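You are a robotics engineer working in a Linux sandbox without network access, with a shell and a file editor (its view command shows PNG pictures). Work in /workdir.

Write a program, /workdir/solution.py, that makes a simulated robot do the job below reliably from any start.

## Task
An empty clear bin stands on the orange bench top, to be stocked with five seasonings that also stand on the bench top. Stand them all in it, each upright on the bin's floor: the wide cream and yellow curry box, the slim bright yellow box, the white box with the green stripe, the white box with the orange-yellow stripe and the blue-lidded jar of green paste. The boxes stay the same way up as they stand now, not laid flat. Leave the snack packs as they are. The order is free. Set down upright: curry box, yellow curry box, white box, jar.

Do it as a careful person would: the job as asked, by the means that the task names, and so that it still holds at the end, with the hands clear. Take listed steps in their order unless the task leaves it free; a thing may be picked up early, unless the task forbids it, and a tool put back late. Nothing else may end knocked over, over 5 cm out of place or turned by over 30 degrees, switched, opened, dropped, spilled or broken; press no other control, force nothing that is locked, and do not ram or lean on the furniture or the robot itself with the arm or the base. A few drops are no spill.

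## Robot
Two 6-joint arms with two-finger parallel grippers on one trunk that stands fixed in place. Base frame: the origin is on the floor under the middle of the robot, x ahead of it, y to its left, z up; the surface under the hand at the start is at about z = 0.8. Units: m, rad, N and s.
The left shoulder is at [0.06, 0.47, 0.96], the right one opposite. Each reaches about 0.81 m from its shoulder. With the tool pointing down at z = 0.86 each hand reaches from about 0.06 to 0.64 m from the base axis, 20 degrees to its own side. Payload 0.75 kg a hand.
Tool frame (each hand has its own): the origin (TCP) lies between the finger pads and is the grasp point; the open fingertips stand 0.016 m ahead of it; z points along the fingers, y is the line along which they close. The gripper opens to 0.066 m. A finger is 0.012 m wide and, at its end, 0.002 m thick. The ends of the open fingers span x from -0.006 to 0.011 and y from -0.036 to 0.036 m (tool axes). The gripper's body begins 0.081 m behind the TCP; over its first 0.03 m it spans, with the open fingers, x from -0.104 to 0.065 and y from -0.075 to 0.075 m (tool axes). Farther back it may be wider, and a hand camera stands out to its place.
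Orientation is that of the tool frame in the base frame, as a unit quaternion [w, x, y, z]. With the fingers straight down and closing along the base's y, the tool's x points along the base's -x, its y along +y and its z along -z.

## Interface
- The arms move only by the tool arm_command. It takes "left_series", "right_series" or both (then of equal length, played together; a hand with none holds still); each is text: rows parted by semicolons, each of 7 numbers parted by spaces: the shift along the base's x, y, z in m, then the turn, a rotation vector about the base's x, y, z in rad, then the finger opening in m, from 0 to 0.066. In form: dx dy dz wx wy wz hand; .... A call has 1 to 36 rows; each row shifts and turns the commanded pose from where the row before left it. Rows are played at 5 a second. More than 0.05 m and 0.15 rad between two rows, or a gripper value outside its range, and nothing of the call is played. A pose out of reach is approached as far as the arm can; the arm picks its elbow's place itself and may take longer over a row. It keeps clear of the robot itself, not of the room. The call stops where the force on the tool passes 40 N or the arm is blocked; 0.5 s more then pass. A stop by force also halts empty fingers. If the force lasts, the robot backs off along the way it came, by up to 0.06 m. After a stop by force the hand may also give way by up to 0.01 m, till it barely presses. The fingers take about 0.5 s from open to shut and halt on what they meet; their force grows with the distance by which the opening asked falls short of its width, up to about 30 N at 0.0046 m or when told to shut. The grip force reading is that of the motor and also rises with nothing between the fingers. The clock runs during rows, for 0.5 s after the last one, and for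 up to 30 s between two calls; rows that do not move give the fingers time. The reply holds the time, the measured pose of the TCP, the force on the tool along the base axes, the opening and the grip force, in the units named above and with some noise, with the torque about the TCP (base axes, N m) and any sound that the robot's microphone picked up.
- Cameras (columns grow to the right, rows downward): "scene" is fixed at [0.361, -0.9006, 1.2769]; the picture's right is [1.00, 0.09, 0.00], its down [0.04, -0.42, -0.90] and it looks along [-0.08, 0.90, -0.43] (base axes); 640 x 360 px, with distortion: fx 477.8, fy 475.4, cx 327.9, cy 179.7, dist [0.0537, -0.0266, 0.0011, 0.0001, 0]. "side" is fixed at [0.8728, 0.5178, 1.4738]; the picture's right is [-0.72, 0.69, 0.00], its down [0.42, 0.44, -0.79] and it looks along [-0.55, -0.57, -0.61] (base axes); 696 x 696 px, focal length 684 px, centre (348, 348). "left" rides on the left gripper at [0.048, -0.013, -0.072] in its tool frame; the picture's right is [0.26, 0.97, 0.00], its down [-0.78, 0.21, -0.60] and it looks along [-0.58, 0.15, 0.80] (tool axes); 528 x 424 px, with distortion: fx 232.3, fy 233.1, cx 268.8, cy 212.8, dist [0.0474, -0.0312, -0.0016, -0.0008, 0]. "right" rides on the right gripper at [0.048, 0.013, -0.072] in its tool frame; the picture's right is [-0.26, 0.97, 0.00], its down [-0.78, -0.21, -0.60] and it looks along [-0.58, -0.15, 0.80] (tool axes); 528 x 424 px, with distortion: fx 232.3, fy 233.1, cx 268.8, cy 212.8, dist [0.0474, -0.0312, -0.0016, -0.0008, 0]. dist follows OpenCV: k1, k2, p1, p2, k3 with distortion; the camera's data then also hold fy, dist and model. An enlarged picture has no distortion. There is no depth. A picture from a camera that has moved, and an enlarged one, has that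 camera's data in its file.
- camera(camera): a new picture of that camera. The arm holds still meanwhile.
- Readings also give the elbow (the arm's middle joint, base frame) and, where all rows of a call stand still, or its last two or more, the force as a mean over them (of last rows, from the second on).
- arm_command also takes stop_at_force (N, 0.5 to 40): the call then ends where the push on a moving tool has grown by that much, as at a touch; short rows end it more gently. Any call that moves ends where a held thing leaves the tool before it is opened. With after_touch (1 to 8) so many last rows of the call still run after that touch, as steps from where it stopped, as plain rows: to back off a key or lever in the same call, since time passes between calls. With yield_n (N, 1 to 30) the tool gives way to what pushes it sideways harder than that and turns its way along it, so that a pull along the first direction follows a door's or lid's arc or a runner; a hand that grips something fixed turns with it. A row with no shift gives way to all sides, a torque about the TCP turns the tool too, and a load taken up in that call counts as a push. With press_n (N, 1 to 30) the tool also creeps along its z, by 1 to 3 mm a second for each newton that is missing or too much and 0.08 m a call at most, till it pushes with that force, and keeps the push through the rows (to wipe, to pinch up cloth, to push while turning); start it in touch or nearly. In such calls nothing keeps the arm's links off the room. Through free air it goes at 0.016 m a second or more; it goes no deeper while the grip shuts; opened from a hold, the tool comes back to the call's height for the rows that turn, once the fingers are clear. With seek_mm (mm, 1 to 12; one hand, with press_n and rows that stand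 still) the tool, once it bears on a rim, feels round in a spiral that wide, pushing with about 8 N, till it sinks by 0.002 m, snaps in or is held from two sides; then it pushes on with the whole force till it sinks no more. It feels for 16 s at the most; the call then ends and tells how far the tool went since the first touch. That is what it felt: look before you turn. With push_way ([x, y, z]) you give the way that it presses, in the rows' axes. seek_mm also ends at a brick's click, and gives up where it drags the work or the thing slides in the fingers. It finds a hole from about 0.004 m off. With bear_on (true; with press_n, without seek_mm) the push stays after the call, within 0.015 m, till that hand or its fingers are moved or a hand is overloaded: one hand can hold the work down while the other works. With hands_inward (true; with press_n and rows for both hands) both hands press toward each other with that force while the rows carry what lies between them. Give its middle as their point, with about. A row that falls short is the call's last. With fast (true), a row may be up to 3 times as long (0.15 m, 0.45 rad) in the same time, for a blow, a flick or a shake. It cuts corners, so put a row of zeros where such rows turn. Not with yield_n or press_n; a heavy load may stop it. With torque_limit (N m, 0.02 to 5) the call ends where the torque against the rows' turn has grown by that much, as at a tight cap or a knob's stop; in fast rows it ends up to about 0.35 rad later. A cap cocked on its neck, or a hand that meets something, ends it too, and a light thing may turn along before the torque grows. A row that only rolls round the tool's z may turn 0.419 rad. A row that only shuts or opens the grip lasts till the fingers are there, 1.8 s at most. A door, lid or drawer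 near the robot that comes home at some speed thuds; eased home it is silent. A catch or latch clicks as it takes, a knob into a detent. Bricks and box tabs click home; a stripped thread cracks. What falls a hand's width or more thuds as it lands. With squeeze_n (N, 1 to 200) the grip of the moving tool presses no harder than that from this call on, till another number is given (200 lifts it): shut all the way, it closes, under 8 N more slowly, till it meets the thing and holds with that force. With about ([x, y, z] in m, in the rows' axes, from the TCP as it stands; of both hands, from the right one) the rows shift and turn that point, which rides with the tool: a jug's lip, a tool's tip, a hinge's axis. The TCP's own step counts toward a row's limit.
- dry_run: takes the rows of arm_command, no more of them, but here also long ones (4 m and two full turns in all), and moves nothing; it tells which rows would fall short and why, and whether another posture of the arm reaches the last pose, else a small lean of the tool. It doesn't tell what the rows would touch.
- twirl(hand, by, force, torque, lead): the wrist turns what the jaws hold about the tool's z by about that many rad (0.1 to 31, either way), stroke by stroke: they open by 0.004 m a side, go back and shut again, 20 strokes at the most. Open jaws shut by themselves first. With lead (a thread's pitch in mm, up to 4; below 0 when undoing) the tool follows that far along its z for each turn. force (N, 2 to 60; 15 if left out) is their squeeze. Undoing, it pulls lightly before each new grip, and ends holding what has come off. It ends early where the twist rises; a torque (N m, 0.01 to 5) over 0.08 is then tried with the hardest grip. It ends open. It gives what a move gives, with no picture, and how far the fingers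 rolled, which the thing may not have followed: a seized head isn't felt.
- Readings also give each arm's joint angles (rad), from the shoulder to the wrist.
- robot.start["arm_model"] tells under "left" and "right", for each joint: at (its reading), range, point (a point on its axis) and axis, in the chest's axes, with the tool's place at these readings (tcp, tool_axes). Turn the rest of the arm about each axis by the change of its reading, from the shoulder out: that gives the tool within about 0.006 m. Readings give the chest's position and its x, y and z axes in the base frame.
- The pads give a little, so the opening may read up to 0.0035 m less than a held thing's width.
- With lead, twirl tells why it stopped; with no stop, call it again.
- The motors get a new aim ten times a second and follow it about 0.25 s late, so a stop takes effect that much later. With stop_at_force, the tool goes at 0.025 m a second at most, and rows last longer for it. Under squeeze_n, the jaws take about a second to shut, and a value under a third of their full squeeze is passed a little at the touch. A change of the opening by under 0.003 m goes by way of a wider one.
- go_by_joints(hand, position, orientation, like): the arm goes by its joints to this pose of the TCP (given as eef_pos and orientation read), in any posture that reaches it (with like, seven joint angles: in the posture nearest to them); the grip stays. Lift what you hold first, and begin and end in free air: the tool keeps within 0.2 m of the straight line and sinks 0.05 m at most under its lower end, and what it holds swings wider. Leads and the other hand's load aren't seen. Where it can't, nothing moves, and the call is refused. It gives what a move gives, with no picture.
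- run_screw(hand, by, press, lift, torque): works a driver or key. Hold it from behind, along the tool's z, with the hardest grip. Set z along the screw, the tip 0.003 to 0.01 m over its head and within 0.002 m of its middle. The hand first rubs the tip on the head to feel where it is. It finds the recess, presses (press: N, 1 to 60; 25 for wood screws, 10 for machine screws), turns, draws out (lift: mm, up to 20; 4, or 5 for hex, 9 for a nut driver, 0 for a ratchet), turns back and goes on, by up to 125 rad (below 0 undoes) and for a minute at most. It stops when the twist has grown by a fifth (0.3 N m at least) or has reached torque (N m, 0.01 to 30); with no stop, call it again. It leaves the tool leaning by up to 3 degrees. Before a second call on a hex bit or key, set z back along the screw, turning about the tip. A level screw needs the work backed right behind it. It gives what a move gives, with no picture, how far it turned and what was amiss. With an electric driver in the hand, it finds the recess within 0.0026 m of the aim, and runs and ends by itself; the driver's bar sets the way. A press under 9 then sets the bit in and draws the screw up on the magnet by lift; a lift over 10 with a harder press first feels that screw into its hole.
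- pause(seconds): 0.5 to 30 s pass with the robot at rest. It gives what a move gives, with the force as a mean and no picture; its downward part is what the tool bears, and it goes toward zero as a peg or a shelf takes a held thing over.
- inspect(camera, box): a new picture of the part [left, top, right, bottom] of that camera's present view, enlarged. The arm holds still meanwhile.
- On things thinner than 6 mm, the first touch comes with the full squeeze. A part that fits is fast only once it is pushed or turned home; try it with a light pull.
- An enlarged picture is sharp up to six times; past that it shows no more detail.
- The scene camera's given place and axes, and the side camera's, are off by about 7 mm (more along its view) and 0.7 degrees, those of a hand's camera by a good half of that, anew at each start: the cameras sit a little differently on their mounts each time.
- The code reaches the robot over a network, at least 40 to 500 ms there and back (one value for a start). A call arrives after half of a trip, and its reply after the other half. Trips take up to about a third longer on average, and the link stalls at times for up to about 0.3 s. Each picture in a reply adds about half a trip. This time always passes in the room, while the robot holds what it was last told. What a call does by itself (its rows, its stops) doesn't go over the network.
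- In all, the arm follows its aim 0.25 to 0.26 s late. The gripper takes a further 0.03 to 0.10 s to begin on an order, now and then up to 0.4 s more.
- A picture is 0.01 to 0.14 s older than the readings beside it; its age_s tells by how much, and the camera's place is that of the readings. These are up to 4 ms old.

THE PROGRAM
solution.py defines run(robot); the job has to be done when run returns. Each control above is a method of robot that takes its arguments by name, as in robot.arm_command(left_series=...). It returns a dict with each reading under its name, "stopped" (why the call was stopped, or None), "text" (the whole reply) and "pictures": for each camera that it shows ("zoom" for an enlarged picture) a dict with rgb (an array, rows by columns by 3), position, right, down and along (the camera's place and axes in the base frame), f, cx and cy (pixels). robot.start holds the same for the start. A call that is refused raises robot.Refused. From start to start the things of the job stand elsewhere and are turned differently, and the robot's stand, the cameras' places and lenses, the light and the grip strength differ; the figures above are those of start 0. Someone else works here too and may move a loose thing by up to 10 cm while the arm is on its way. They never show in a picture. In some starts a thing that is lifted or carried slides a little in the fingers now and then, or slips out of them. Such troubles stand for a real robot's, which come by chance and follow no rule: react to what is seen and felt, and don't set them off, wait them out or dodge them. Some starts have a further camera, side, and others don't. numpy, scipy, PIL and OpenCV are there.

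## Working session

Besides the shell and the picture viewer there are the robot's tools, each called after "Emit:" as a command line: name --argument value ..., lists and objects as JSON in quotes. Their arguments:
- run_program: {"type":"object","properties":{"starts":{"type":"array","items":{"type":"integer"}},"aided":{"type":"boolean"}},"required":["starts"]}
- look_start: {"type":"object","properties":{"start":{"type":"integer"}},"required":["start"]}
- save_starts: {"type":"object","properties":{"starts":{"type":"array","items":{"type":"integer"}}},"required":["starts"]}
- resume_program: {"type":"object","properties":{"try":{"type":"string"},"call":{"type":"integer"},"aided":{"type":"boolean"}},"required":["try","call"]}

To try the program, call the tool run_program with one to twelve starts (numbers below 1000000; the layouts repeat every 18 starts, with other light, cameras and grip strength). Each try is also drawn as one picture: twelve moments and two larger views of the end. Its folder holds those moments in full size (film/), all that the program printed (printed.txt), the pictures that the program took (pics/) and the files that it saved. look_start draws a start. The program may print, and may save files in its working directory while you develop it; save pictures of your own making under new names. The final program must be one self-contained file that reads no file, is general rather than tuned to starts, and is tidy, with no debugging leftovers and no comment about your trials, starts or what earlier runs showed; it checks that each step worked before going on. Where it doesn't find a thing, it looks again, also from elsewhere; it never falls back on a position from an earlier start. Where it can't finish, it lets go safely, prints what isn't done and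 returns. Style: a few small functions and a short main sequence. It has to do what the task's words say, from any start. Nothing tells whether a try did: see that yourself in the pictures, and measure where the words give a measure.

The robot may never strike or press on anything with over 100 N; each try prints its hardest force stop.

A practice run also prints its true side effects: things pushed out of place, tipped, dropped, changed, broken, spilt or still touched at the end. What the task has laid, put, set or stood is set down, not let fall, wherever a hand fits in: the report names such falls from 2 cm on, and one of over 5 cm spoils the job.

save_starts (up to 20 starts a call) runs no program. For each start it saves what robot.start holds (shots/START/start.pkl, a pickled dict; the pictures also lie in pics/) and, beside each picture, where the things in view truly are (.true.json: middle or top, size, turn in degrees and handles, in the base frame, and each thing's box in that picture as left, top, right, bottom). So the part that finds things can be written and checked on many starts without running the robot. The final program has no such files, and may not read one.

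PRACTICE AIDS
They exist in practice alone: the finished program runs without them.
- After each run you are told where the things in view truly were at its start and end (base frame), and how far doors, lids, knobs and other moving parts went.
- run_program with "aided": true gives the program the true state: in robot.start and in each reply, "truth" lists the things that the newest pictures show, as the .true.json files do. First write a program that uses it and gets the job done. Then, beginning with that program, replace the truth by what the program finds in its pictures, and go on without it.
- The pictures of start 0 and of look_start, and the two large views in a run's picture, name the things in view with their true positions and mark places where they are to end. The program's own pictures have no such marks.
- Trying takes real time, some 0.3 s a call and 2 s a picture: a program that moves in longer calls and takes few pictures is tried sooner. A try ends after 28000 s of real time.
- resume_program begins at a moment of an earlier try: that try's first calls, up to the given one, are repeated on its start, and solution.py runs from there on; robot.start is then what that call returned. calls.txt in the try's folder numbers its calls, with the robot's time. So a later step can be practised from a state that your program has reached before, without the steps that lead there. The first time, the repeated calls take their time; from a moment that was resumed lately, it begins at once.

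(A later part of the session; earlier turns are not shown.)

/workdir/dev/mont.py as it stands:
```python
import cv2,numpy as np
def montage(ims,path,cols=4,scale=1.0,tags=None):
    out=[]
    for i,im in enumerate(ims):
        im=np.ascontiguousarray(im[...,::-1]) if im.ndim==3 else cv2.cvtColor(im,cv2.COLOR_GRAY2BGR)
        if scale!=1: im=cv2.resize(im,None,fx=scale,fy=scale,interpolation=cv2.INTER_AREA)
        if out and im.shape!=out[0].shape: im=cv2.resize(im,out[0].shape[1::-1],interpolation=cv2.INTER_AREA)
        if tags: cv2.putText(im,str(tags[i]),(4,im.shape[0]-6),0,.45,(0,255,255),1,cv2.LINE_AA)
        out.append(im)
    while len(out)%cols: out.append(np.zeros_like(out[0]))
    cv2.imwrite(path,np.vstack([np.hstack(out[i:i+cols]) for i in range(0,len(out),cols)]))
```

View /workdir/dev/m.png

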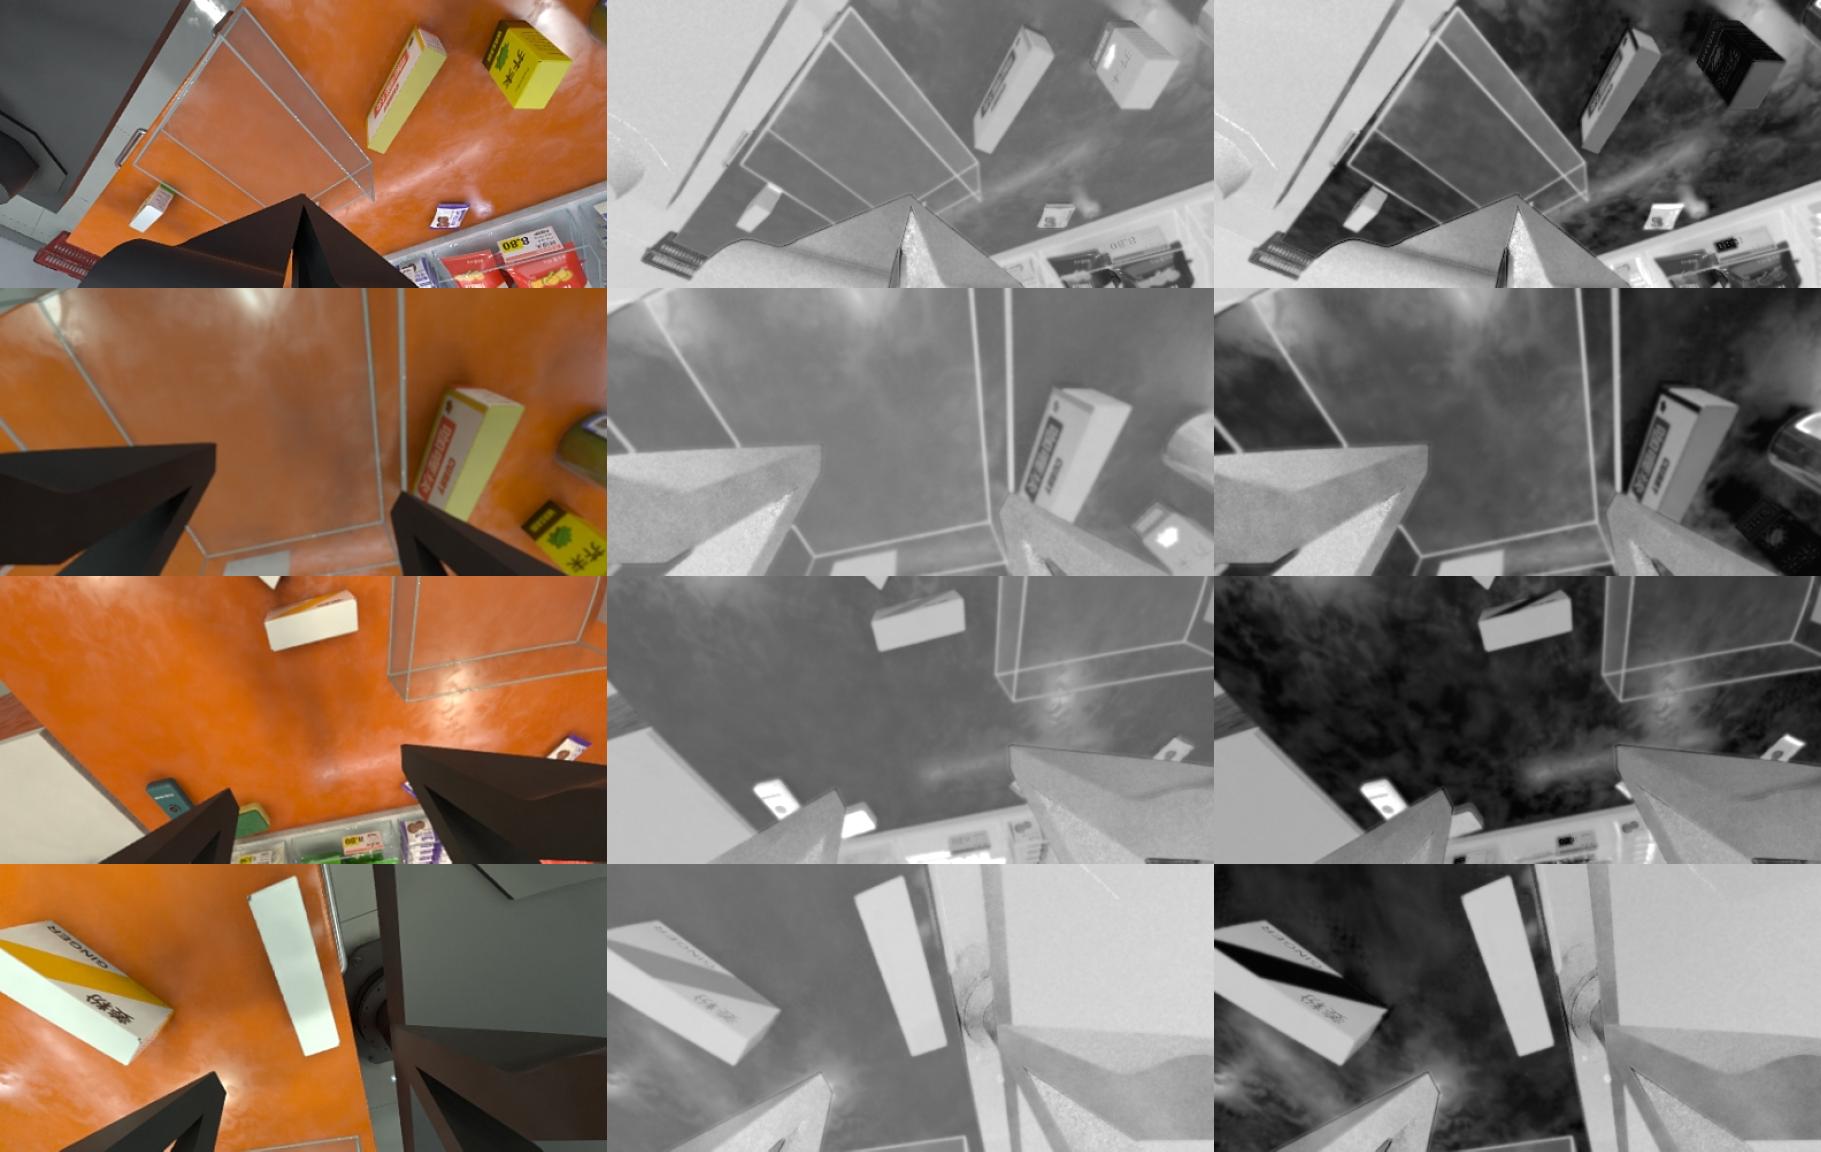

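View /workdir/dev/m2.png

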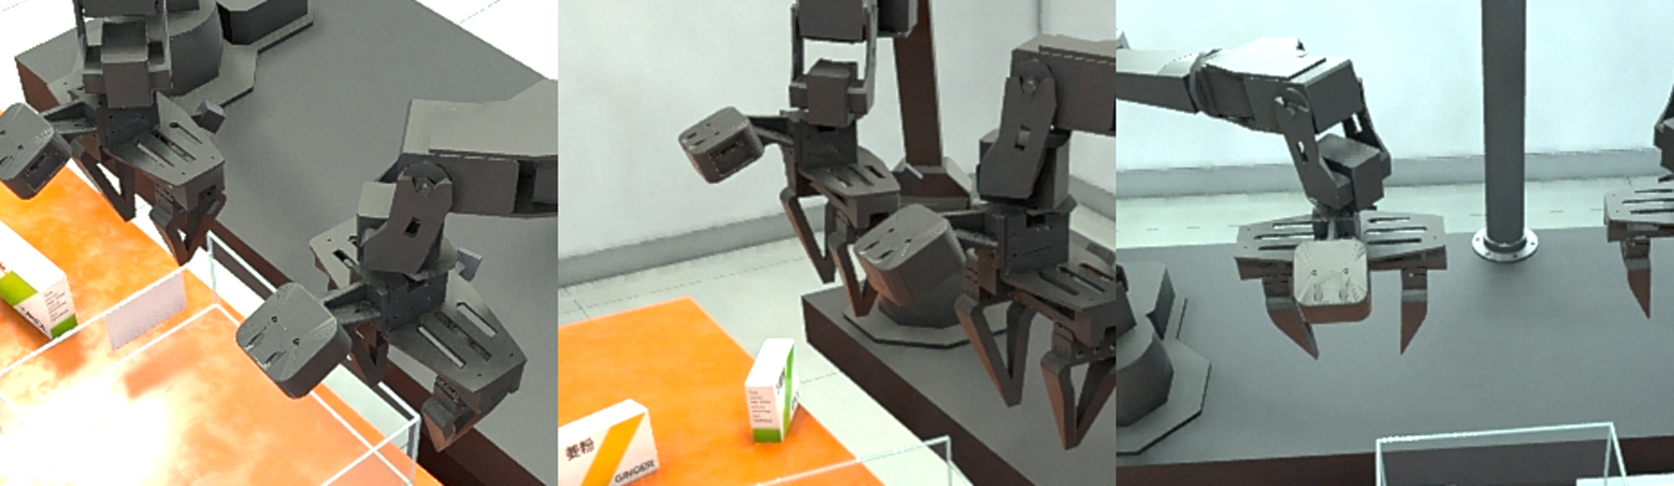

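```bash
cd /workdir; cat > dev/calib.py <<'E'
import sys;sys.path.insert(0,'dev')
import numpy as np,cv2,pickle,itertools
from scipy.spatial.transform import Rotation as Rot
from scipy.ndimage import map_coordinates as mc
from mont import montage
np.set_printoptions(precision=1,suppress=True,linewidth=200)
G=dict(lid_r=.026,lid_h=.02,body_r=.031,binx=.119,biny=.1375,bintop=.1,binbot=.004)
def undist(p):
    K=np.array([[p['f'],0,p['cx']],[0,p.get('fy',p['f']),p['cy']],[0,0,1]])
    im=cv2.undistort(p['rgb'],K,np.array(p.get('dist',[0]*5),float)).astype(np.float32)
    return im,K
def seg(a,b,n):
    t=((np.arange(n)+.5)/n)[:,None]*.9+.05
    return a+t*(b-a),np.tile((b-a)/np.linalg.norm(b-a),(n,1))
def model(t,cam):
    "points, tangents, kind(0 silhouette step, 1 ridge), inward hint"
    R=Rot.from_euler('z',t['yaw'],degrees=True); c=np.array(t['centre']); h=np.array(t['size'])/2
    c[2]=sum(t['foot_top_z'])/2
    P,T=[],[]
    e=R.inv().apply(cam-c)
    if 'jar' in t['name']:
        a=np.linspace(0,2*np.pi,40,endpoint=False);u=np.c_[np.cos(a),np.sin(a),0*a];tt=np.c_[-np.sin(a),np.cos(a),0*a]
        front=u@e>G['lid_r']
        P=[u*G['lid_r']+np.where(front,h[2]-G['lid_h'],h[2])[:,None]*[0,0,1]];T=[tt]
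        return R.apply(np.vstack(P))+c,R.apply(np.vstack(T)),2,c+[0,0,h[2]-.005]
    isbin='bin' in t['name']
    if isbin: h=np.array([G['binx'],G['biny'],(G['bintop']-G['binbot'])/2]);c[2]=.8+(G['bintop']+G['binbot'])/2
    for ax in range(3):
        i,j=(ax+1)%3,(ax+2)%3
        for si,sj in itertools.product((-1,1),repeat=2):
            if isbin or (si*e[i]>h[i])!=(sj*e[j]>h[j]):
                a=np.zeros(3);a[i]=si*h[i];a[j]=sj*h[j];b=a.copy();a[ax]=-h[ax];b[ax]=h[ax]
                p,d=seg(a,b,max(4,int(h[ax]*2/(.012 if isbin else .007))));P.append(p);T.append(d)
    return R.apply(np.vstack(P))+c,R.apply(np.vstack(T)),int(isbin),c
class V:
    def __init__(s,l):
        s.im,s.K=undist(l['pic']);p=l['pic'];s.A=np.array([p['right'],p['down'],p['along']]);s.o=np.array(p['position'])
        U,_,W=np.linalg.svd(s.A);s.A=U@W
        s.tcp=np.array(l['r'][l['hand']+'_eef_pos'])
        im=cv2.GaussianBlur(s.im,(0,0),.7)
        s.g=np.clip((im[...,1]+5)/(im[...,0]+5),0,1.05); s.b=np.clip((im[...,2]-im[...,1])/(im.sum(2)+10)*6,0,1)
        s.bad=cv2.dilate((im.max(2)<62).astype(np.uint8),np.ones((5,5)))
    def proj(s,P,x):
        R=Rot.from_rotvec(x[:3]); Q=(R.inv().apply(P-s.tcp-x[3:])+s.tcp-s.o)@s.A.T
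        z=np.maximum(Q[:,2:],.01)
        return Q[:,:2]/z*np.diag(s.K)[:2]+s.K[:2,2]
    def resp(s,M,x,w):
        out=[]
        for P,T,kind,c in M:
            u=s.proj(P,x);d=s.proj(P+T*.002,x)-u;n=np.c_[-d[:,1],d[:,0]];n/=np.linalg.norm(n,axis=1,keepdims=True)+1e-9
            n*=np.sign(((u-s.proj(c[None],x))*n).sum(1))[:,None]
            k=np.arange(-w-3,w+3.1,.5);q=u[:,None]+k[None,:,None]*n[:,None]
            pr=mc(s.b if kind==2 else s.g,[q[...,1],q[...,0]],order=1);bad=mc(s.bad,[q[...,1],q[...,0]],order=0,cval=1)[:,6:-6]
            r=(pr[:,6:-6]-np.maximum(pr[:,:-12],pr[:,12:]))*1.5 if kind==1 else pr[:,4:-8]-pr[:,8:-4]
            out.append((P,u,n,np.where(bad>0,0,r)))
        return [np.concatenate(a) for a in zip(*out)]
def fit(v,things,x=None):
    def models(x): return [model(t,Rot.from_rotvec(x[:3]).apply(v.o-v.tcp)+v.tcp+x[3:]) for t in things]
    if x is None:
        M=models(np.zeros(6));best=-1
        for d in itertools.product(np.radians(np.arange(-6,6.1,1.5)),repeat=3):
            x0=np.r_[d,0,0,0];sc=np.clip(v.resp(M,x0,3)[3].max(1),0,.25).sum()
            if sc>best:best,x=sc,x0
    for w in(8,6,5,4,3,3,2,2,2):
        P,u,n,r=v.resp(models(x),x,w);k=np.arange(-w,w+.1,.5)
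        i=np.clip((r*np.exp(-(k/w)**2/2)).argmax(1),1,len(k)-2);a=np.arange(len(i));m=r[a,i]
        den=r[a,i-1]-2*m+r[a,i+1];off=k[i]+np.where(den<-1e-4,np.clip(.25*(r[a,i-1]-r[a,i+1])/np.minimum(den,-1e-4),-.5,.5),0)
        W0=(m>.06)*np.minimum(m/.2,1)
        J=np.stack([((v.proj(P,x+1e-4*e)-u)*n).sum(1)/1e-4 for e in np.eye(6)],1)
        dx=np.zeros(6);pri=np.diag(1/np.r_[[.1]*3,[.03]*3]**2)
        for _ in range(6):
            res=off-J@dx;W=W0/(1+(res/(w/4))**2)**2
            H=J.T@(J*W[:,None])+pri;dx=np.linalg.solve(H,J.T@(W*off)-pri@x)
        x=x+dx
    return x,np.sqrt(np.diag(np.linalg.inv(H))),W.sum(),np.sqrt((W*res**2).sum()/W.sum()),models(x)
def draw(v,M,x,sc=2):
    im=cv2.resize(v.im.astype(np.uint8),None,fx=sc,fy=sc,interpolation=cv2.INTER_CUBIC)
    for P,*_ in M:
        for u in v.proj(P,x):
            if abs(u).max()<2000: cv2.circle(im,tuple(int(a) for a in ((u+.5)*sc-.5)*4),5,(0,255,255),-1,cv2.LINE_AA,2)
    return im
if __name__=='__main__':
  for s in sys.argv[1:]:
    L=pickle.load(open(f'runs/004_start{s}/log.pkl','rb'));ims=[];res=[]
    for i,l in enumerate(L):
        v=V(l);things=[t for t in l['truth'] if 'centre' in t and t['name'].split()[-1] in('box','jar','bin')]
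        x,sd,n,rms,M=fit(v,things);res.append((x,sd,n,rms))
        ims.append(draw(v,M,x)[:560])
    pickle.dump(res,open(f'dev/calib{s}.pkl','wb'))
    montage([ims[i] for i in (2,4,7,15,16,18)],f'dev/c{s}.png',2,.9)
E
time (python3 dev/calib.py 0 1 & python3 dev/calib.py 4 10; wait)
cat > dev/show.py <<'E'
import sys,pickle,numpy as np
from scipy.spatial.transform import Rotation as Rot
np.set_printoptions(precision=1,suppress=True,linewidth=200)
s=sys.argv[1]
L=pickle.load(open(f'runs/004_start{s}/log.pkl','rb'));C=pickle.load(open(f'dev/calib{s}.pkl','rb'))
for l,(x,sd,n,rms) in zip(L,C):
    h=l['hand'];R=Rot.from_quat(l['r'][h+'_orientation'],scalar_first=True)
    print(h[0],l['tag'][:14].ljust(14),np.degrees(x[:3]),x[3:]*1000,'tool',np.degrees(R.inv().apply(x[:3])),R.inv().apply(x[3:])*1000,'sd %.1f n %d %.2f'%(np.degrees(sd[:3].max()),n,rms))
E
python3 dev/show.py 0
```

```text
l park open      [ 0.  -2.5  0.2] [-2.  -1.9  5.3] tool [-0.  -2.5 -0.1] [ 2.1 -1.9 -5.3] sd 0.8 n 48 0.20
l survey1        [-2.6 -2.5 -0.7] [-8.7  2.2 -2.2] tool [ 2.7 -2.5  0.2] [9.  2.2 0.6] sd 1.0 n 59 0.17
l survey2        [-0.4 -2.4 -0.1] [-3.5 -5.3  4.6] tool [ 0.4 -2.4  0.1] [ 2.7 -5.4 -5. ] sd 0.6 n 72 0.19
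l survey2 open   [-0.4 -2.5 -0.1] [-3.6 -5.5  4.6] tool [ 0.4 -2.5  0.1] [ 2.8 -5.5 -5.2] sd 0.5 n 70 0.19
l bin1           [-2.1 -2.   0.1] [-4.  -6.5  2.7] tool [-0.4 -2.9  0. ] [-3.6 -7.  -1.7] sd 0.2 n 154 0.22
l bin1 open      [-1.8 -1.9  0.3] [-4.1 -7.6  3.8] tool [-0.6 -2.6 -0.1] [-4.7 -7.8 -2.5] sd 0.2 n 142 0.25
l bin r0.48 l0   [-2.1 -1.5  0.2] [-2.1 -7.5  0.7] tool [-0.3 -2.6 -0.1] [-5.5 -5.5 -0.6] sd 0.2 n 154 0.22
l bin r0.52 l0   [-2.2 -1.4  0.2] [-4.5 -5.7  0.6] tool [ 1.3 -2.2 -0.1] [ 1.4 -7.1 -0.5] sd 0.2 n 100 0.22
l bin r0.52 l0   [-2.1 -1.1  0. ] [ 1.5 -8.9  2.2] tool [-1.3 -2.   0. ] [-8.7  2.3 -2.3] sd 0.2 n 125 0.21
l bin r0.60 l25  [-2.2 -1.2  0.1] [-0.7 -6.1  4.3] tool [-0.1 -2.5 -0.1] [-6.3 -3.5 -1.8] sd 0.3 n 93 0.21
l bin r0.62 l45  [-1.4 -1.4  1.5] [ 3.6 -6.   3.4] tool [-2.1 -1.5 -0. ] [-6.8  3.6  1.5] sd 0.2 n 104 0.18
l curry box l0   [-1.5 -2.2  0.1] [-0.3 -4.6  1.7] tool [-1.2 -2.4 -0.1] [-3.7 -2.7 -1.7] sd 0.1 n 142 0.18
l curry box l25  [-1.7 -2.3  0.6] [ 1.5 -1.9  2.4] tool [-1.3 -2.6 -0. ] [-3.2  0.3 -1.2] sd 0.1 n 103 0.21
l curry box l10  [-1.5 -2.3  0.3] [-0.2 -3.   3.2] tool [-1.2 -2.5 -0. ] [-2.9 -1.8 -2.7] sd 0.1 n 93 0.23
l wasabi box l0  [-1.1 -2.2  0.2] [ 1.  -1.2  1.3] tool [-0.6 -2.4 -0.1] [-1.4 -0.3 -1.3] sd 0.2 n 57 0.25
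l wasabi box l25 [-1.  -2.6  0.4] [0.2 0.3 4.1] tool [-0.9 -2.6  0. ] [-1.6  0.2 -3.8] sd 0.2 n 82 0.21
l wasabi box l10 [-1.  -2.7  0.1] [-0.5 -0.5  1.6] tool [-0.9 -2.7  0.1] [-0.2 -0.7 -1.5] sd 0.2 n 64 0.21
l chive paste ja [-0.6 -3.1  0.6] [-3.4  3.9  3. ] tool [-0.3 -3.1 -0.5] [ 4.3  2.8 -3.1] sd 0.5 n 28 0.26
l chive paste ja [ 1.7 -1.   0.8] [ 1.2 -4.   7.6] tool [-2.1 -0.5  0.1] [-5.2 -3.7 -6. ] sd 1.4 n 24 0.20
l chive paste ja [ 4.2 -0.4  2.1] [-1.5 -5.9 10. ] tool [-4.5  0.7 -1.3] [-2.  -6.2 -9.7] sd 0.9 n 28 0.21
r park open      [-2.8 -1.  -0.4] [  4.2 -12.7  -0.5] tool [ 2.8 -1.   0.4] [ -4.2 -12.7   0.4] sd 0.8 n 78 0.18
r survey1        [-2.4 -2.2 -0.8] [ 9.2 -1.6  3.4] tool [ 2.5 -2.2  0.3] [-9.7 -1.6 -1.7] sd 0.4 n 58 0.17
r survey2        [-3.  -1.6 -0.4] [ 6.5 -5.1  2.1] tool [ 3.  -1.6 -0.2] [-6.7 -5.1 -0.9] sd 0.4 n 71 0.20
r survey2 open   [-3.  -1.6 -0.4] [ 6.5 -4.7  2.5] tool [ 3.  -1.6 -0.2] [-6.9 -4.7 -1.4] sd 0.4 n 75 0.19
r bin1           [-1.6 -2.9  0.1] [10.2  0.9  0.8] tool [ 3.2 -0.4 -0.9] [-6.6 -7.8  0.8] sd 0.3 n 74 0.22
r bin1 open      [-1.5 -3.   0.2] [9.4 0.5 0.6] tool [ 3.2 -0.5 -1. ] [-5.8 -7.4  0.7] sd 0.2 n 109 0.23
r bin r0.48 l0   [-2.  -2.8  0.3] [ 7.7  0.5 -1. ] tool [ 3.5 -0.2 -0.3] [-5.2 -5.7  0.9] sd 0.2 n 110 0.21
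r bin r0.52 l0   [-2.  -2.8  0.9] [ 7.4  5.1 -1.7] tool [ 3.   1.7 -0.9] [-5.8 -6.9  1.5] sd 0.3 n 102 0.20
r bin r0.52 l0   [-2.1 -2.7  1.1] [ 4.8 -3.  -1. ] tool [ 2.7 -2.  -1.1] [-3.7 -4.2  0.9] sd 0.2 n 73 0.23
r bin r0.60 l25  [-2.2 -2.2  1.3] [ 8.3  3.4 -0.4] tool [ 2.4  0.3 -2.4] [-7.1 -4.3  3.4] sd 0.4 n 53 0.19
r bin r0.62 l45  [-2.2 -2.8  1.3] [ 0.4  5.4 -2.2] tool [ 1.5  1.7 -3. ] [-2.5  0.5  5.3] sd 0.4 n 50 0.17
r five-spice box [-3.1 -1.5  2.1] [ 7.9  0.1 -1.5] tool [ 1.4  3.1 -2. ] [ 0.  -7.9  1.2] sd 0.1 n 119 0.24
r five-spice box [-3.5  0.9  2.6] [ 2.7 -0.2 -4.1] tool [-2.   3.5 -1.9] [ 2.  -2.7  3.5] sd 0.1 n 103 0.27
r five-spice box [-3.3 -0.8  2.6] [ 5.5 -0.3 -1.3] tool [ 0.2  3.4 -2.7] [ 0.6 -5.5  1.1] sd 0.1 n 115 0.26
r ginger powder  [-3.3 -1.7  1.3] [ 4.9  0.6 -2.7] tool [ 2.6  2.7 -1.3] [-1.9 -4.6  2.6] sd 0.3 n 80 0.22
r ginger powder  [-3.9  0.1  1.8] [ 3.5  3.2 -5.1] tool [ 0.3  3.9 -1.8] [-1.6 -2.8  6.2] sd 0.2 n 73 0.24
r ginger powder  [-4.   0.2  2.1] [ 6.5  2.1 -1.9] tool [ 0.5  3.9 -2.1] [-3.4 -5.8  2.4] sd 0.2 n 90 0.24
real	4m21.767s
user	8m31.815s
sys	0m0.702s
```

View /workdir/dev/c0.png

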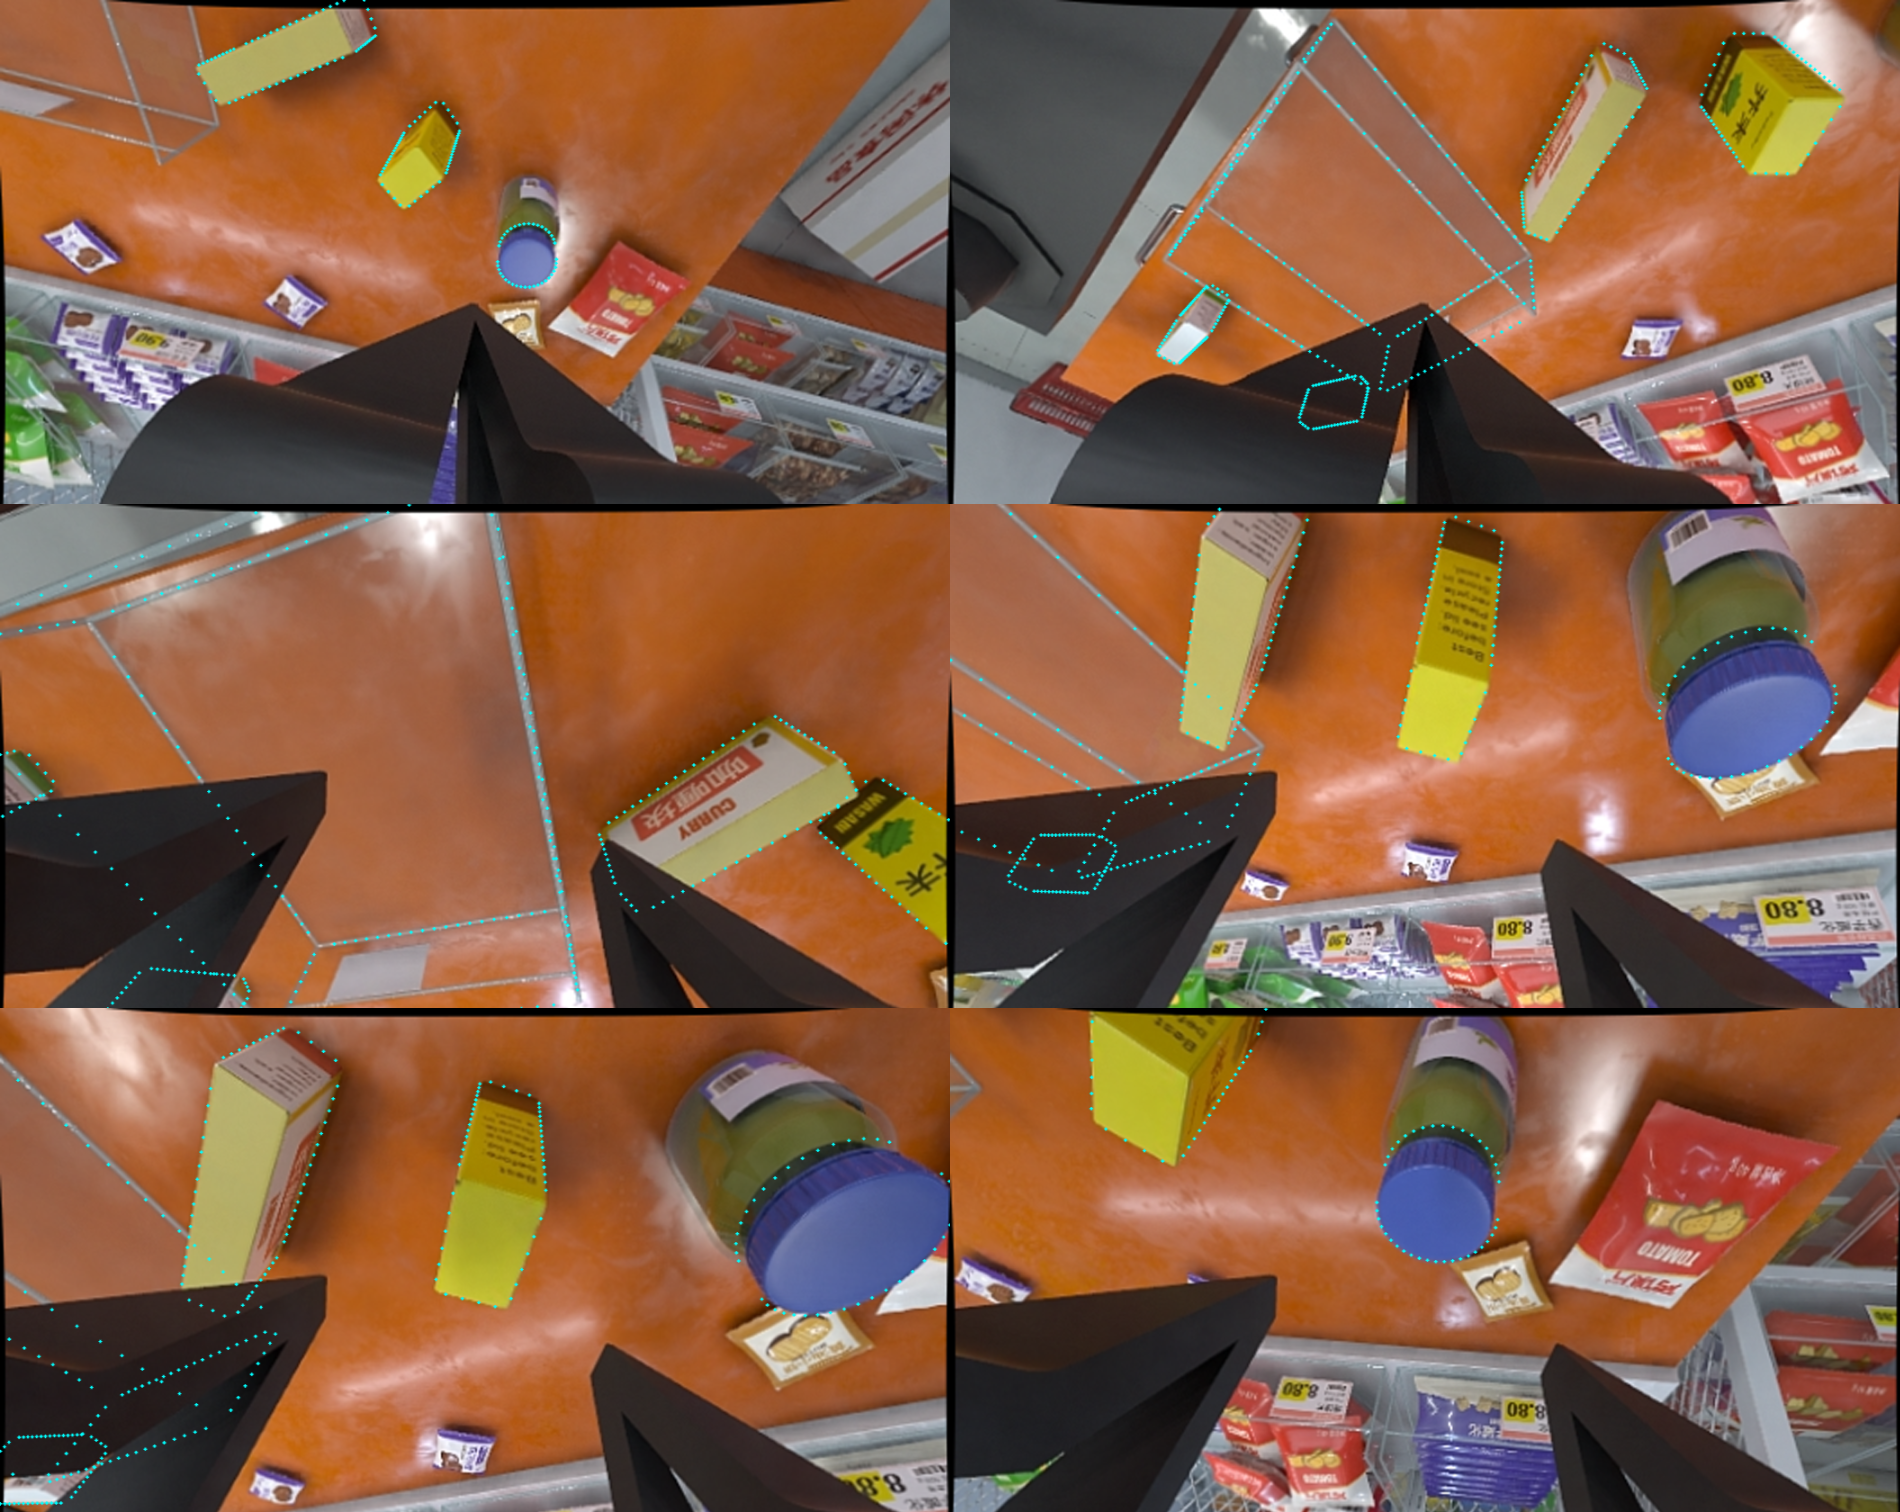

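```bash
cd /workdir; cat > dev/kin.py <<'E'
import numpy as np
from scipy.spatial.transform import Rotation as Rot
IDX=[0,1,3,4,5,6]
def fk(m,q):
    "axes, points (6), tcp, R"
    R=np.eye(3);t=np.array([0,0,.96]);A=[];P=[]
    for i in IDX:
        a=np.array(m['axis'][i]);a=a/np.linalg.norm(a);p=np.array(m['point'][i])
        A.append(R@a);P.append(R@p+t)
        Ri=Rot.from_rotvec(a*(q[i]-m['at'][i])).as_matrix()
        t=R@(p-Ri@p)+t;R=R@Ri
    return np.array(A),np.array(P),R@m['tcp']+t,R@np.array(m['tool_axes']).T
def torques(A,P,tcp,R):
    com=[(P[1]+P[2])/2,P[3]*.7+P[2]*.3,(P[3]+P[4])/2,(P[4]+P[5])/2,tcp+R@[-.005,0,-.11]];ms=[.8,.4,.4,.15,.6]
    return np.array([sum(A[j]@np.cross(c-P[j],[0,0,-9.8*m]) for k,(c,m) in enumerate(zip(com,ms)) if k+1>=j) for j in range(6)])
E
cat > dev/errmodel.py <<'E'
import sys;sys.path.insert(0,'dev')
import pickle,numpy as np
from kin import *
np.set_printoptions(precision=1,suppress=True,linewidth=200)
for s in (0,1,4,10):
  st=pickle.load(open(f'shots/{s}/start.pkl','rb'))
  L=pickle.load(open(f'runs/004_start{s}/log.pkl','rb'));C=pickle.load(open(f'dev/calib{s}.pkl','rb'))
  for h in('left','right'):
    rows=[]
    for l,(x,sd,n,rms) in zip(L,C):
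        if l['hand']!=h or 'chive' in l['tag'] or n<45: continue
        A,P,tcp,R=fk(st['arm_model'][h],l['r'][h+'_joint angles'])
        J=np.vstack([A.T,np.cross(A,tcp-P).T]);tau=torques(A,P,tcp,R)
        M=np.kron(np.eye(2),R)
        rows.append((x,np.hypot(sd,np.r_[[.002]*3,[.001]*3]),J,tau,M,tcp-l['r'][h+'_eef_pos'],l['tag']))
    out=[]
    for name,f,pr in(('joint+mount',lambda J,tau,M:np.c_[J,M],[.05]*6+[.01]*3+[.004]*3),
                 ('+tool rot',lambda J,tau,M:np.c_[J,M],[.05]*6+[.05]*3+[.004]*3),
                 ('+sag',lambda J,tau,M:np.c_[J,M,(J*tau)[:,1:5]],[.05]*6+[.01]*3+[.004]*3+[.02,.02,.05,.05]),
                 ('+sag+base',lambda J,tau,M:np.c_[J,M,(J*tau)[:,1:5],np.eye(6)[:,3:]],[.05]*6+[.01]*3+[.004]*3+[.02,.02,.05,.05]+[.01]*3)):
        X=np.vstack([f(J,tau,M)/sd[:,None] for x,sd,J,tau,M,*_ in rows]);y=np.concatenate([x/sd for x,sd,*_ in rows])
        p=np.linalg.solve(X.T@X+np.diag(1/np.array(pr)**2),X.T@y)
        res=np.array([x-f(J,tau,M)@p for x,sd,J,tau,M,*_ in rows if sd[:3].max()<.007])
        print(s,h[0],name.ljust(11),'chi %.2f'%np.sqrt(np.mean((X@p-y)**2)),'rms deg %.2f mm %.1f'%(np.degrees(np.sqrt((res[:,:3]**2).mean())),1000*np.sqrt((res[:,3:]**2).mean())),np.degrees(p[:6]),np.degrees(p[6:9]),p[9:12]*1000,np.degrees(p[12:16]),p[16:]*1000)
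    print('  fk-read mm',np.abs([r[5] for r in rows]).max(0)*1000)
E
python3 dev/errmodel.py
```

```text
0 l joint+mount chi 1.13 rms deg 0.18 mm 1.7 [ 0.9 -0.5  0.8 -0.2 -3.   0.9] [-0.3  0.  -0. ] [ 3.7  2.6 -1.9] [] []
0 l +tool rot   chi 1.13 rms deg 0.18 mm 1.7 [ 0.9 -0.5  0.8 -0.2 -3.   0.4] [-0.3  0.  -0.4] [ 3.7  2.7 -1.9] [] []
0 l +sag        chi 1.08 rms deg 0.17 mm 1.7 [ 0.9 -1.   2.  -0.2 -3.   0.9] [-0.2 -0.  -0. ] [ 3.1  2.7 -1.9] [ 0.1 -0.3  0.6 -0.5] []
0 l +sag+base   chi 0.75 rms deg 0.15 mm 0.9 [-0.   0.3 -0.1 -0.3 -2.8  0. ] [-0.  -0.1 -0. ] [ 2.8  4.7 -0.7] [-0.   0.  -0.6 -0.5] [-10.4  -3.1   2.9]
  fk-read mm [0.6 0.5 1. ]
0 r joint+mount chi 1.07 rms deg 0.28 mm 1.0 [ 1.4  0.2 -0.3 -3.7 -0.2  0.2] [0.  0.1 0. ] [-3.9 -4.6  0.6] [] []
0 r +tool rot   chi 1.07 rms deg 0.28 mm 1.0 [ 1.4  0.2 -0.3 -3.7 -0.2  0.1] [0.  0.1 0.1] [-3.9 -4.6  0.6] [] []
0 r +sag        chi 1.03 rms deg 0.28 mm 1.0 [ 1.4  0.4  0.2 -3.5 -0.   0.2] [0.2 0.  0. ] [-3.9 -4.8  0.8] [-0.  -0.2  1.1 -0.4] []
0 r +sag+base   chi 1.00 rms deg 0.28 mm 1.0 [ 1.3  0.3  0.4 -3.6 -0.2  0.1] [ 0.1 -0.   0. ] [-2.7 -5.8  1.7] [-0.  -0.2  1.1 -0.1] [-0.9  2.4  2. ]
  fk-read mm [0.3 0.5 0.7]
1 l joint+mount chi 1.19 rms deg 0.20 mm 1.2 [ 1.   0.2 -0.3 -2.4 -0.2 -1.4] [-0.5  0.   0.1] [-5.   0.2  1.6] [] []
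1 l +tool rot   chi 1.19 rms deg 0.19 mm 1.2 [ 1.   0.2 -0.3 -2.4 -0.3 -0.7] [-0.6  0.   0.7] [-5.   0.2  1.6] [] []
1 l +sag        chi 1.08 rms deg 0.20 mm 1.1 [ 1.   0.4 -3.3 -2.4  0.  -1.4] [-0.6 -0.   0.1] [-5.8  0.2  1.5] [-0.   0.9  0.  -2.3] []
1 l +sag+base   chi 1.05 rms deg 0.20 mm 1.0 [ 0.9  0.  -2.1 -2.3 -0.3 -1.5] [-0.5 -0.2  0.1] [-4.8 -0.2  3.9] [-0.   0.7  0.4 -2. ] [ 0.9 -1.5  4.5]
  fk-read mm [0.4 0.2 0.7]
1 r joint+mount chi 1.11 rms deg 0.23 mm 1.2 [ 1.  -0.5  1.1 -1.1 -1.8  0.2] [-0.6  0.1  0. ] [-1.5  0.  -0.2] [] []
1 r +tool rot   chi 1.11 rms deg 0.23 mm 1.2 [ 1.  -0.5  1.1 -1.1 -1.8  0.1] [-0.6  0.1  0.1] [-1.5  0.  -0.2] [] []
1 r +sag        chi 1.09 rms deg 0.21 mm 1.2 [ 1.  -0.4  2.7 -1.1 -1.9  0.2] [-0.6  0.1  0. ] [-1.3 -0.  -0.4] [-0.  -0.5  0.   1. ] []
1 r +sag+base   chi 0.92 rms deg 0.20 mm 1.1 [ 0.2  0.7 -0.  -1.1 -1.6 -0.5] [-0.8  0.2 -0. ] [-1.6  0.4  2.9] [-0.1 -0.  -0.4  1. ] [-7.7  1.3  2.1]
  fk-read mm [0.6 0.4 0.7]
4 l joint+mount chi 0.84 rms deg 0.17 mm 1.2 [ 0.7  0.8 -0.4 -1.9  0.3 -1.7] [ 0.1 -0.1  0.1] [-6.5  1.8  1.4] [] []
4 l +tool rot   chi 0.84 rms deg 0.17 mm 1.2 [ 0.7  0.8 -0.4 -1.9  0.3 -0.9] [ 0.1 -0.1  0.9] [-6.5  1.8  1.4] [] []
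4 l +sag        chi 0.82 rms deg 0.17 mm 1.1 [ 0.8  1.2  0.1 -2.   0.4 -1.7] [ 0.1 -0.2  0.1] [-6.1  2.2  0.7] [-0.  -0.2  0.5 -0.4] []
4 l +sag+base   chi 0.70 rms deg 0.17 mm 0.8 [ 0.7  1.4  0.5 -2.   0.  -1.8] [ 0.2 -0.4  0.1] [-5.3  2.1  5.1] [-0.  -0.2  0.8  0. ] [-0.8 -0.5  7.5]
  fk-read mm [0.7 0.5 0.8]
4 r joint+mount chi 1.47 rms deg 0.43 mm 3.1 [-0.4 -0.1  0.2  1.3 -0.8  1.7] [-0.   0.1  0.1] [-2.7  1.4 -3.2] [] []
4 r +tool rot   chi 1.47 rms deg 0.43 mm 3.1 [-0.4 -0.1  0.2  1.3 -0.8  0.9] [-0.   0.1  0.9] [-2.7  1.3 -3.2] [] []
4 r +sag        chi 1.43 rms deg 0.39 mm 3.2 [-0.4 -0.2  2.9  1.3 -0.9  1.7] [-0.1  0.   0.1] [-2.8  1.4 -3.4] [ 0.  -0.8  0.3  1.8] []
4 r +sag+base   chi 1.35 rms deg 0.39 mm 2.9 [-0.5 -0.3  3.3  1.3 -1.2  1.6] [-0.1 -0.1  0.1] [-0.8  1.2  1.3] [ 0.  -0.7  0.6  2.5] [0.4 2.2 7.1]
  fk-read mm [0.6 0.7 0.8]
10 l joint+mount chi 1.18 rms deg 0.32 mm 1.7 [-1.2 -0.3  0.3  3.4  0.7  2.9] [-0.1 -0.4 -0.1] [ 4.1  3.5 -2.5] [] []
10 l +tool rot   chi 1.18 rms deg 0.32 mm 1.7 [-1.2 -0.3  0.3  3.4  0.7  1.5] [-0.1 -0.4 -1.5] [ 4.1  3.6 -2.6] [] []
10 l +sag        chi 1.16 rms deg 0.31 mm 1.7 [-1.2 -0.8  0.3  3.4  0.7  2.9] [-0.1 -0.3 -0.1] [ 3.5  3.6 -1.9] [0.  0.  0.2 0.4] []
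10 l +sag+base   chi 1.06 rms deg 0.33 mm 1.4 [-0.7 -0.9  0.9  3.5  0.5  3.3] [-0.2 -0.4 -0.1] [3.4 0.7 0.8] [ 0.1 -0.   1.   0.8] [5.7 3.7 4. ]
  fk-read mm [0.4 0.4 0.7]
10 r joint+mount chi 0.93 rms deg 0.19 mm 1.3 [-0.  -0.  -0.1 -0.1  0.5 -1.2] [-0.  -0.5 -0. ] [ 2.9 -2.1 -4. ] [] []
10 r +tool rot   chi 0.93 rms deg 0.18 mm 1.3 [-0.  -0.  -0.1 -0.1  0.5 -0.6] [-0.  -0.5 -0.6] [ 2.9 -2.1 -4.1] [] []
10 r +sag        chi 0.88 rms deg 0.17 mm 1.3 [-0.  -0.3 -0.9 -0.1  0.4 -1.3] [-0.1 -0.4 -0.1] [ 2.9 -2.1 -4. ] [ 0.   0.3 -0.9 -0.6] []
10 r +sag+base   chi 0.82 rms deg 0.15 mm 1.0 [ 0.1 -0.9  0.1 -0.2  0.3 -1.1] [-0.1 -0.5 -0. ] [ 4.3 -2.1 -3.2] [ 0.1  0.2 -0.5 -0.2] [3.2 1.9 1.7]
  fk-read mm [0.5 0.5 0.7]
```

```bash
cd /workdir; cat > dev/tips.py <<'E'
import sys;sys.path.insert(0,'dev')
import pickle,numpy as np,cv2
from calib import *
np.set_printoptions(precision=1,suppress=True,linewidth=200)
def tips(ims,thr=.45):
    b=np.max([cv2.GaussianBlur(i,(0,0),.6)[...,0] for i in ims],0)
    out=[]
    for (x0,x1),d in(((120,250),(1,-1)),((280,410),(-1,-1))):
        sub=cv2.resize(b[110:240,x0:x1],None,fx=4,fy=4,interpolation=cv2.INTER_LINEAR)
        m=(sub<85).astype(np.uint8);m=cv2.morphologyEx(m,cv2.MORPH_OPEN,np.ones((5,5)))
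        n,lab,st,_=cv2.connectedComponentsWithStats(m);k=1+st[1:,4].argmax()
        v,u=np.nonzero(lab==k);s=u*d[0]+v*d[1];i=s>=s.max()-2
        out.append([(u[i].mean()+.5)/4-.5+x0,(v[i].mean()+.5)/4-.5+110])
    return np.array(out)
for h in('left','right'):
    T=[]
    for s in range(36):
        p=pickle.load(open(f'shots/{s}/start.pkl','rb'))['pictures'][h]
        T.append(tips([undist(p)[0]]).ravel())
    T=np.array(T);print(h,'median',np.median(T,0),'mean',T.mean(0),'sd',T.std(0))
    for s in(0,1,4,10):
        L=[l for l in pickle.load(open(f'runs/004_start{s}/log.pkl','rb')) if l['hand']==h and l['r'][h+'_finger_gap']>.06]
        t=tips([undist(l['pic'])[0] for l in L[:4]]);l=L[0]
        R=Rot.from_quat(l['r'][h+'_orientation'],scalar_first=True);v=V(l)
        A=R.inv().apply(v.A);o=R.inv().apply(v.o-v.tcp)
        rays=np.c_[(t-v.K[:2,2])/np.diag(v.K)[:2],[1,1]]@A
        k=np.linalg.lstsq(np.c_[-rays[0],rays[1]],[0,.067,0],rcond=None)[0]
        pts=o+rays*k[:,None]
        print(s,t.ravel(),T[s],'tips in tool mm',pts.ravel()*1000,'mid',pts.mean(0)*1000)
print(A.round(3),o.round(4))
# colours
from collections import defaultdict
D=defaultdict(list)
for s in(0,1,4,10):
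    L=pickle.load(open(f'runs/004_start{s}/log.pkl','rb'));C=pickle.load(open(f'dev/calib{s}.pkl','rb'))
    for l,c in zip(L,C):
        v=V(l)
        for t in l['truth']:
            if t['name'].split()[-1] in('box','jar'):
                u=v.proj(np.array([[*t['centre'][:2],t['foot_top_z'][1]]]),c[0])[0].round().astype(int)
                if 5<u[0]<520 and 5<u[1]<135:
                    r,g,b=v.im[u[1],u[0]]+5;D[t['name'][:6],l['hand'][0],s].append([g/r,b/g,g])
for n in sorted({k[0] for k in D}):
    a=[np.median(D[k],0) for k in D if k[0]==n];al=np.vstack([D[k] for k in D if k[0]==n])
    print(n,'G/R,B/G,G  p3',np.percentile(al,3,0).round(2).tolist(),'p50',np.median(al,0).round(2).tolist(),'p97',np.percentile(al,97,0).round(2).tolist())
E
python3 dev/tips.py
```

```text
left median [190.2 147.2 344.5 187.9] mean [190.1 147.1 342.4 185.3] sd [ 6.3  8.2 12.2 10.2]
0 [179.6 149.4 336.4 187.9] [179.9 149.5 336.3 187.2] tips in tool mm [  5.8 -36.8  15.3   5.5  30.2  15.1] mid [ 5.6 -3.3 15.2]
1 [187.1 136.7 348.4 178. ] [187.  136.6 321.6 191.5] tips in tool mm [ 12.5 -34.1  14.8  12.2  32.9  14.6] mid [12.3 -0.6 14.7]
4 [182.7 137.5 353.4 182.9] [182.8 137.4 353.8 182.3] tips in tool mm [ 12.4 -35.    9.   11.4  32.    8.6] mid [11.9 -1.5  8.8]
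10 [187.5 159.5 338.  195.8] [187.5 159.3 337.8 195.5] tips in tool mm [  3.  -34.3  16.3   2.8  32.7  16.2] mid [ 2.9 -0.8 16.2]
right median [190.4 186.2 344.8 148.5] mean [191.3 186.6 344.9 147.6] sd [6.  6.3 8.1 7.7]
0 [200.9 180.2 365.7 139.1] [200.9 180.  365.2 138.9] tips in tool mm [  9.5 -27.7  13.2   9.6  39.3  13.3] mid [ 9.6  5.8 13.2]
1 [185.6 189.9 347.5 149.6] [185.5 189.8 347.5 149.4] tips in tool mm [  7.2 -34.4  11.5   7.6  32.6  11.7] mid [ 7.4 -0.9 11.6]
4 [186.9 182.2 342.2 141.9] [187.  182.1 342.1 141.7] tips in tool mm [  9.9 -35.6  16.5  10.4  31.4  16.7] mid [10.2 -2.1 16.6]
10 [199.  186.3 350.1 148.2] [199.  185.9 349.7 147.9] tips in tool mm [  3.7 -30.9  18.5   4.3  36.1  18.8] mid [ 4.   2.6 18.6]
[[-0.3  1.   0. ]
 [-0.8 -0.2 -0.6]
 [-0.6 -0.2  0.8]] [ 0.   0.  -0.1]
chive  G/R,B/G,G  p3 [1.1100000143051147, 1.3200000524520874, 89.41999816894531] p50 [1.2300000190734863, 1.6299999952316284, 95.0] p97 [1.2799999713897705, 1.8200000524520874, 130.89999389648438]
curry  G/R,B/G,G  p3 [0.9200000166893005, 0.5, 140.8699951171875] p50 [0.9599999785423279, 0.550000011920929, 167.5] p97 [0.9900000095367432, 0.6299999952316284, 190.1300048828125]
five-s G/R,B/G,G  p3 [0.9700000286102295, 0.8899999856948853, 179.1199951171875] p50 [1.0399999618530273, 0.9300000071525574, 208.0] p97 [1.0800000429153442, 0.9700000286102295, 248.41000366210938]
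ginger G/R,B/G,G  p3 [0.9700000286102295, 0.8899999856948853, 184.39999389648438] p50 [1.0099999904632568, 0.9300000071525574, 217.5] p97 [1.0800000429153442, 0.9700000286102295, 247.64999389648438]
wasabi G/R,B/G,G  p3 [0.9800000190734863, 0.25, 155.0] p50 [0.9900000095367432, 0.30000001192092896, 190.5] p97 [1.0199999809265137, 0.4399999976158142, 206.75]
```

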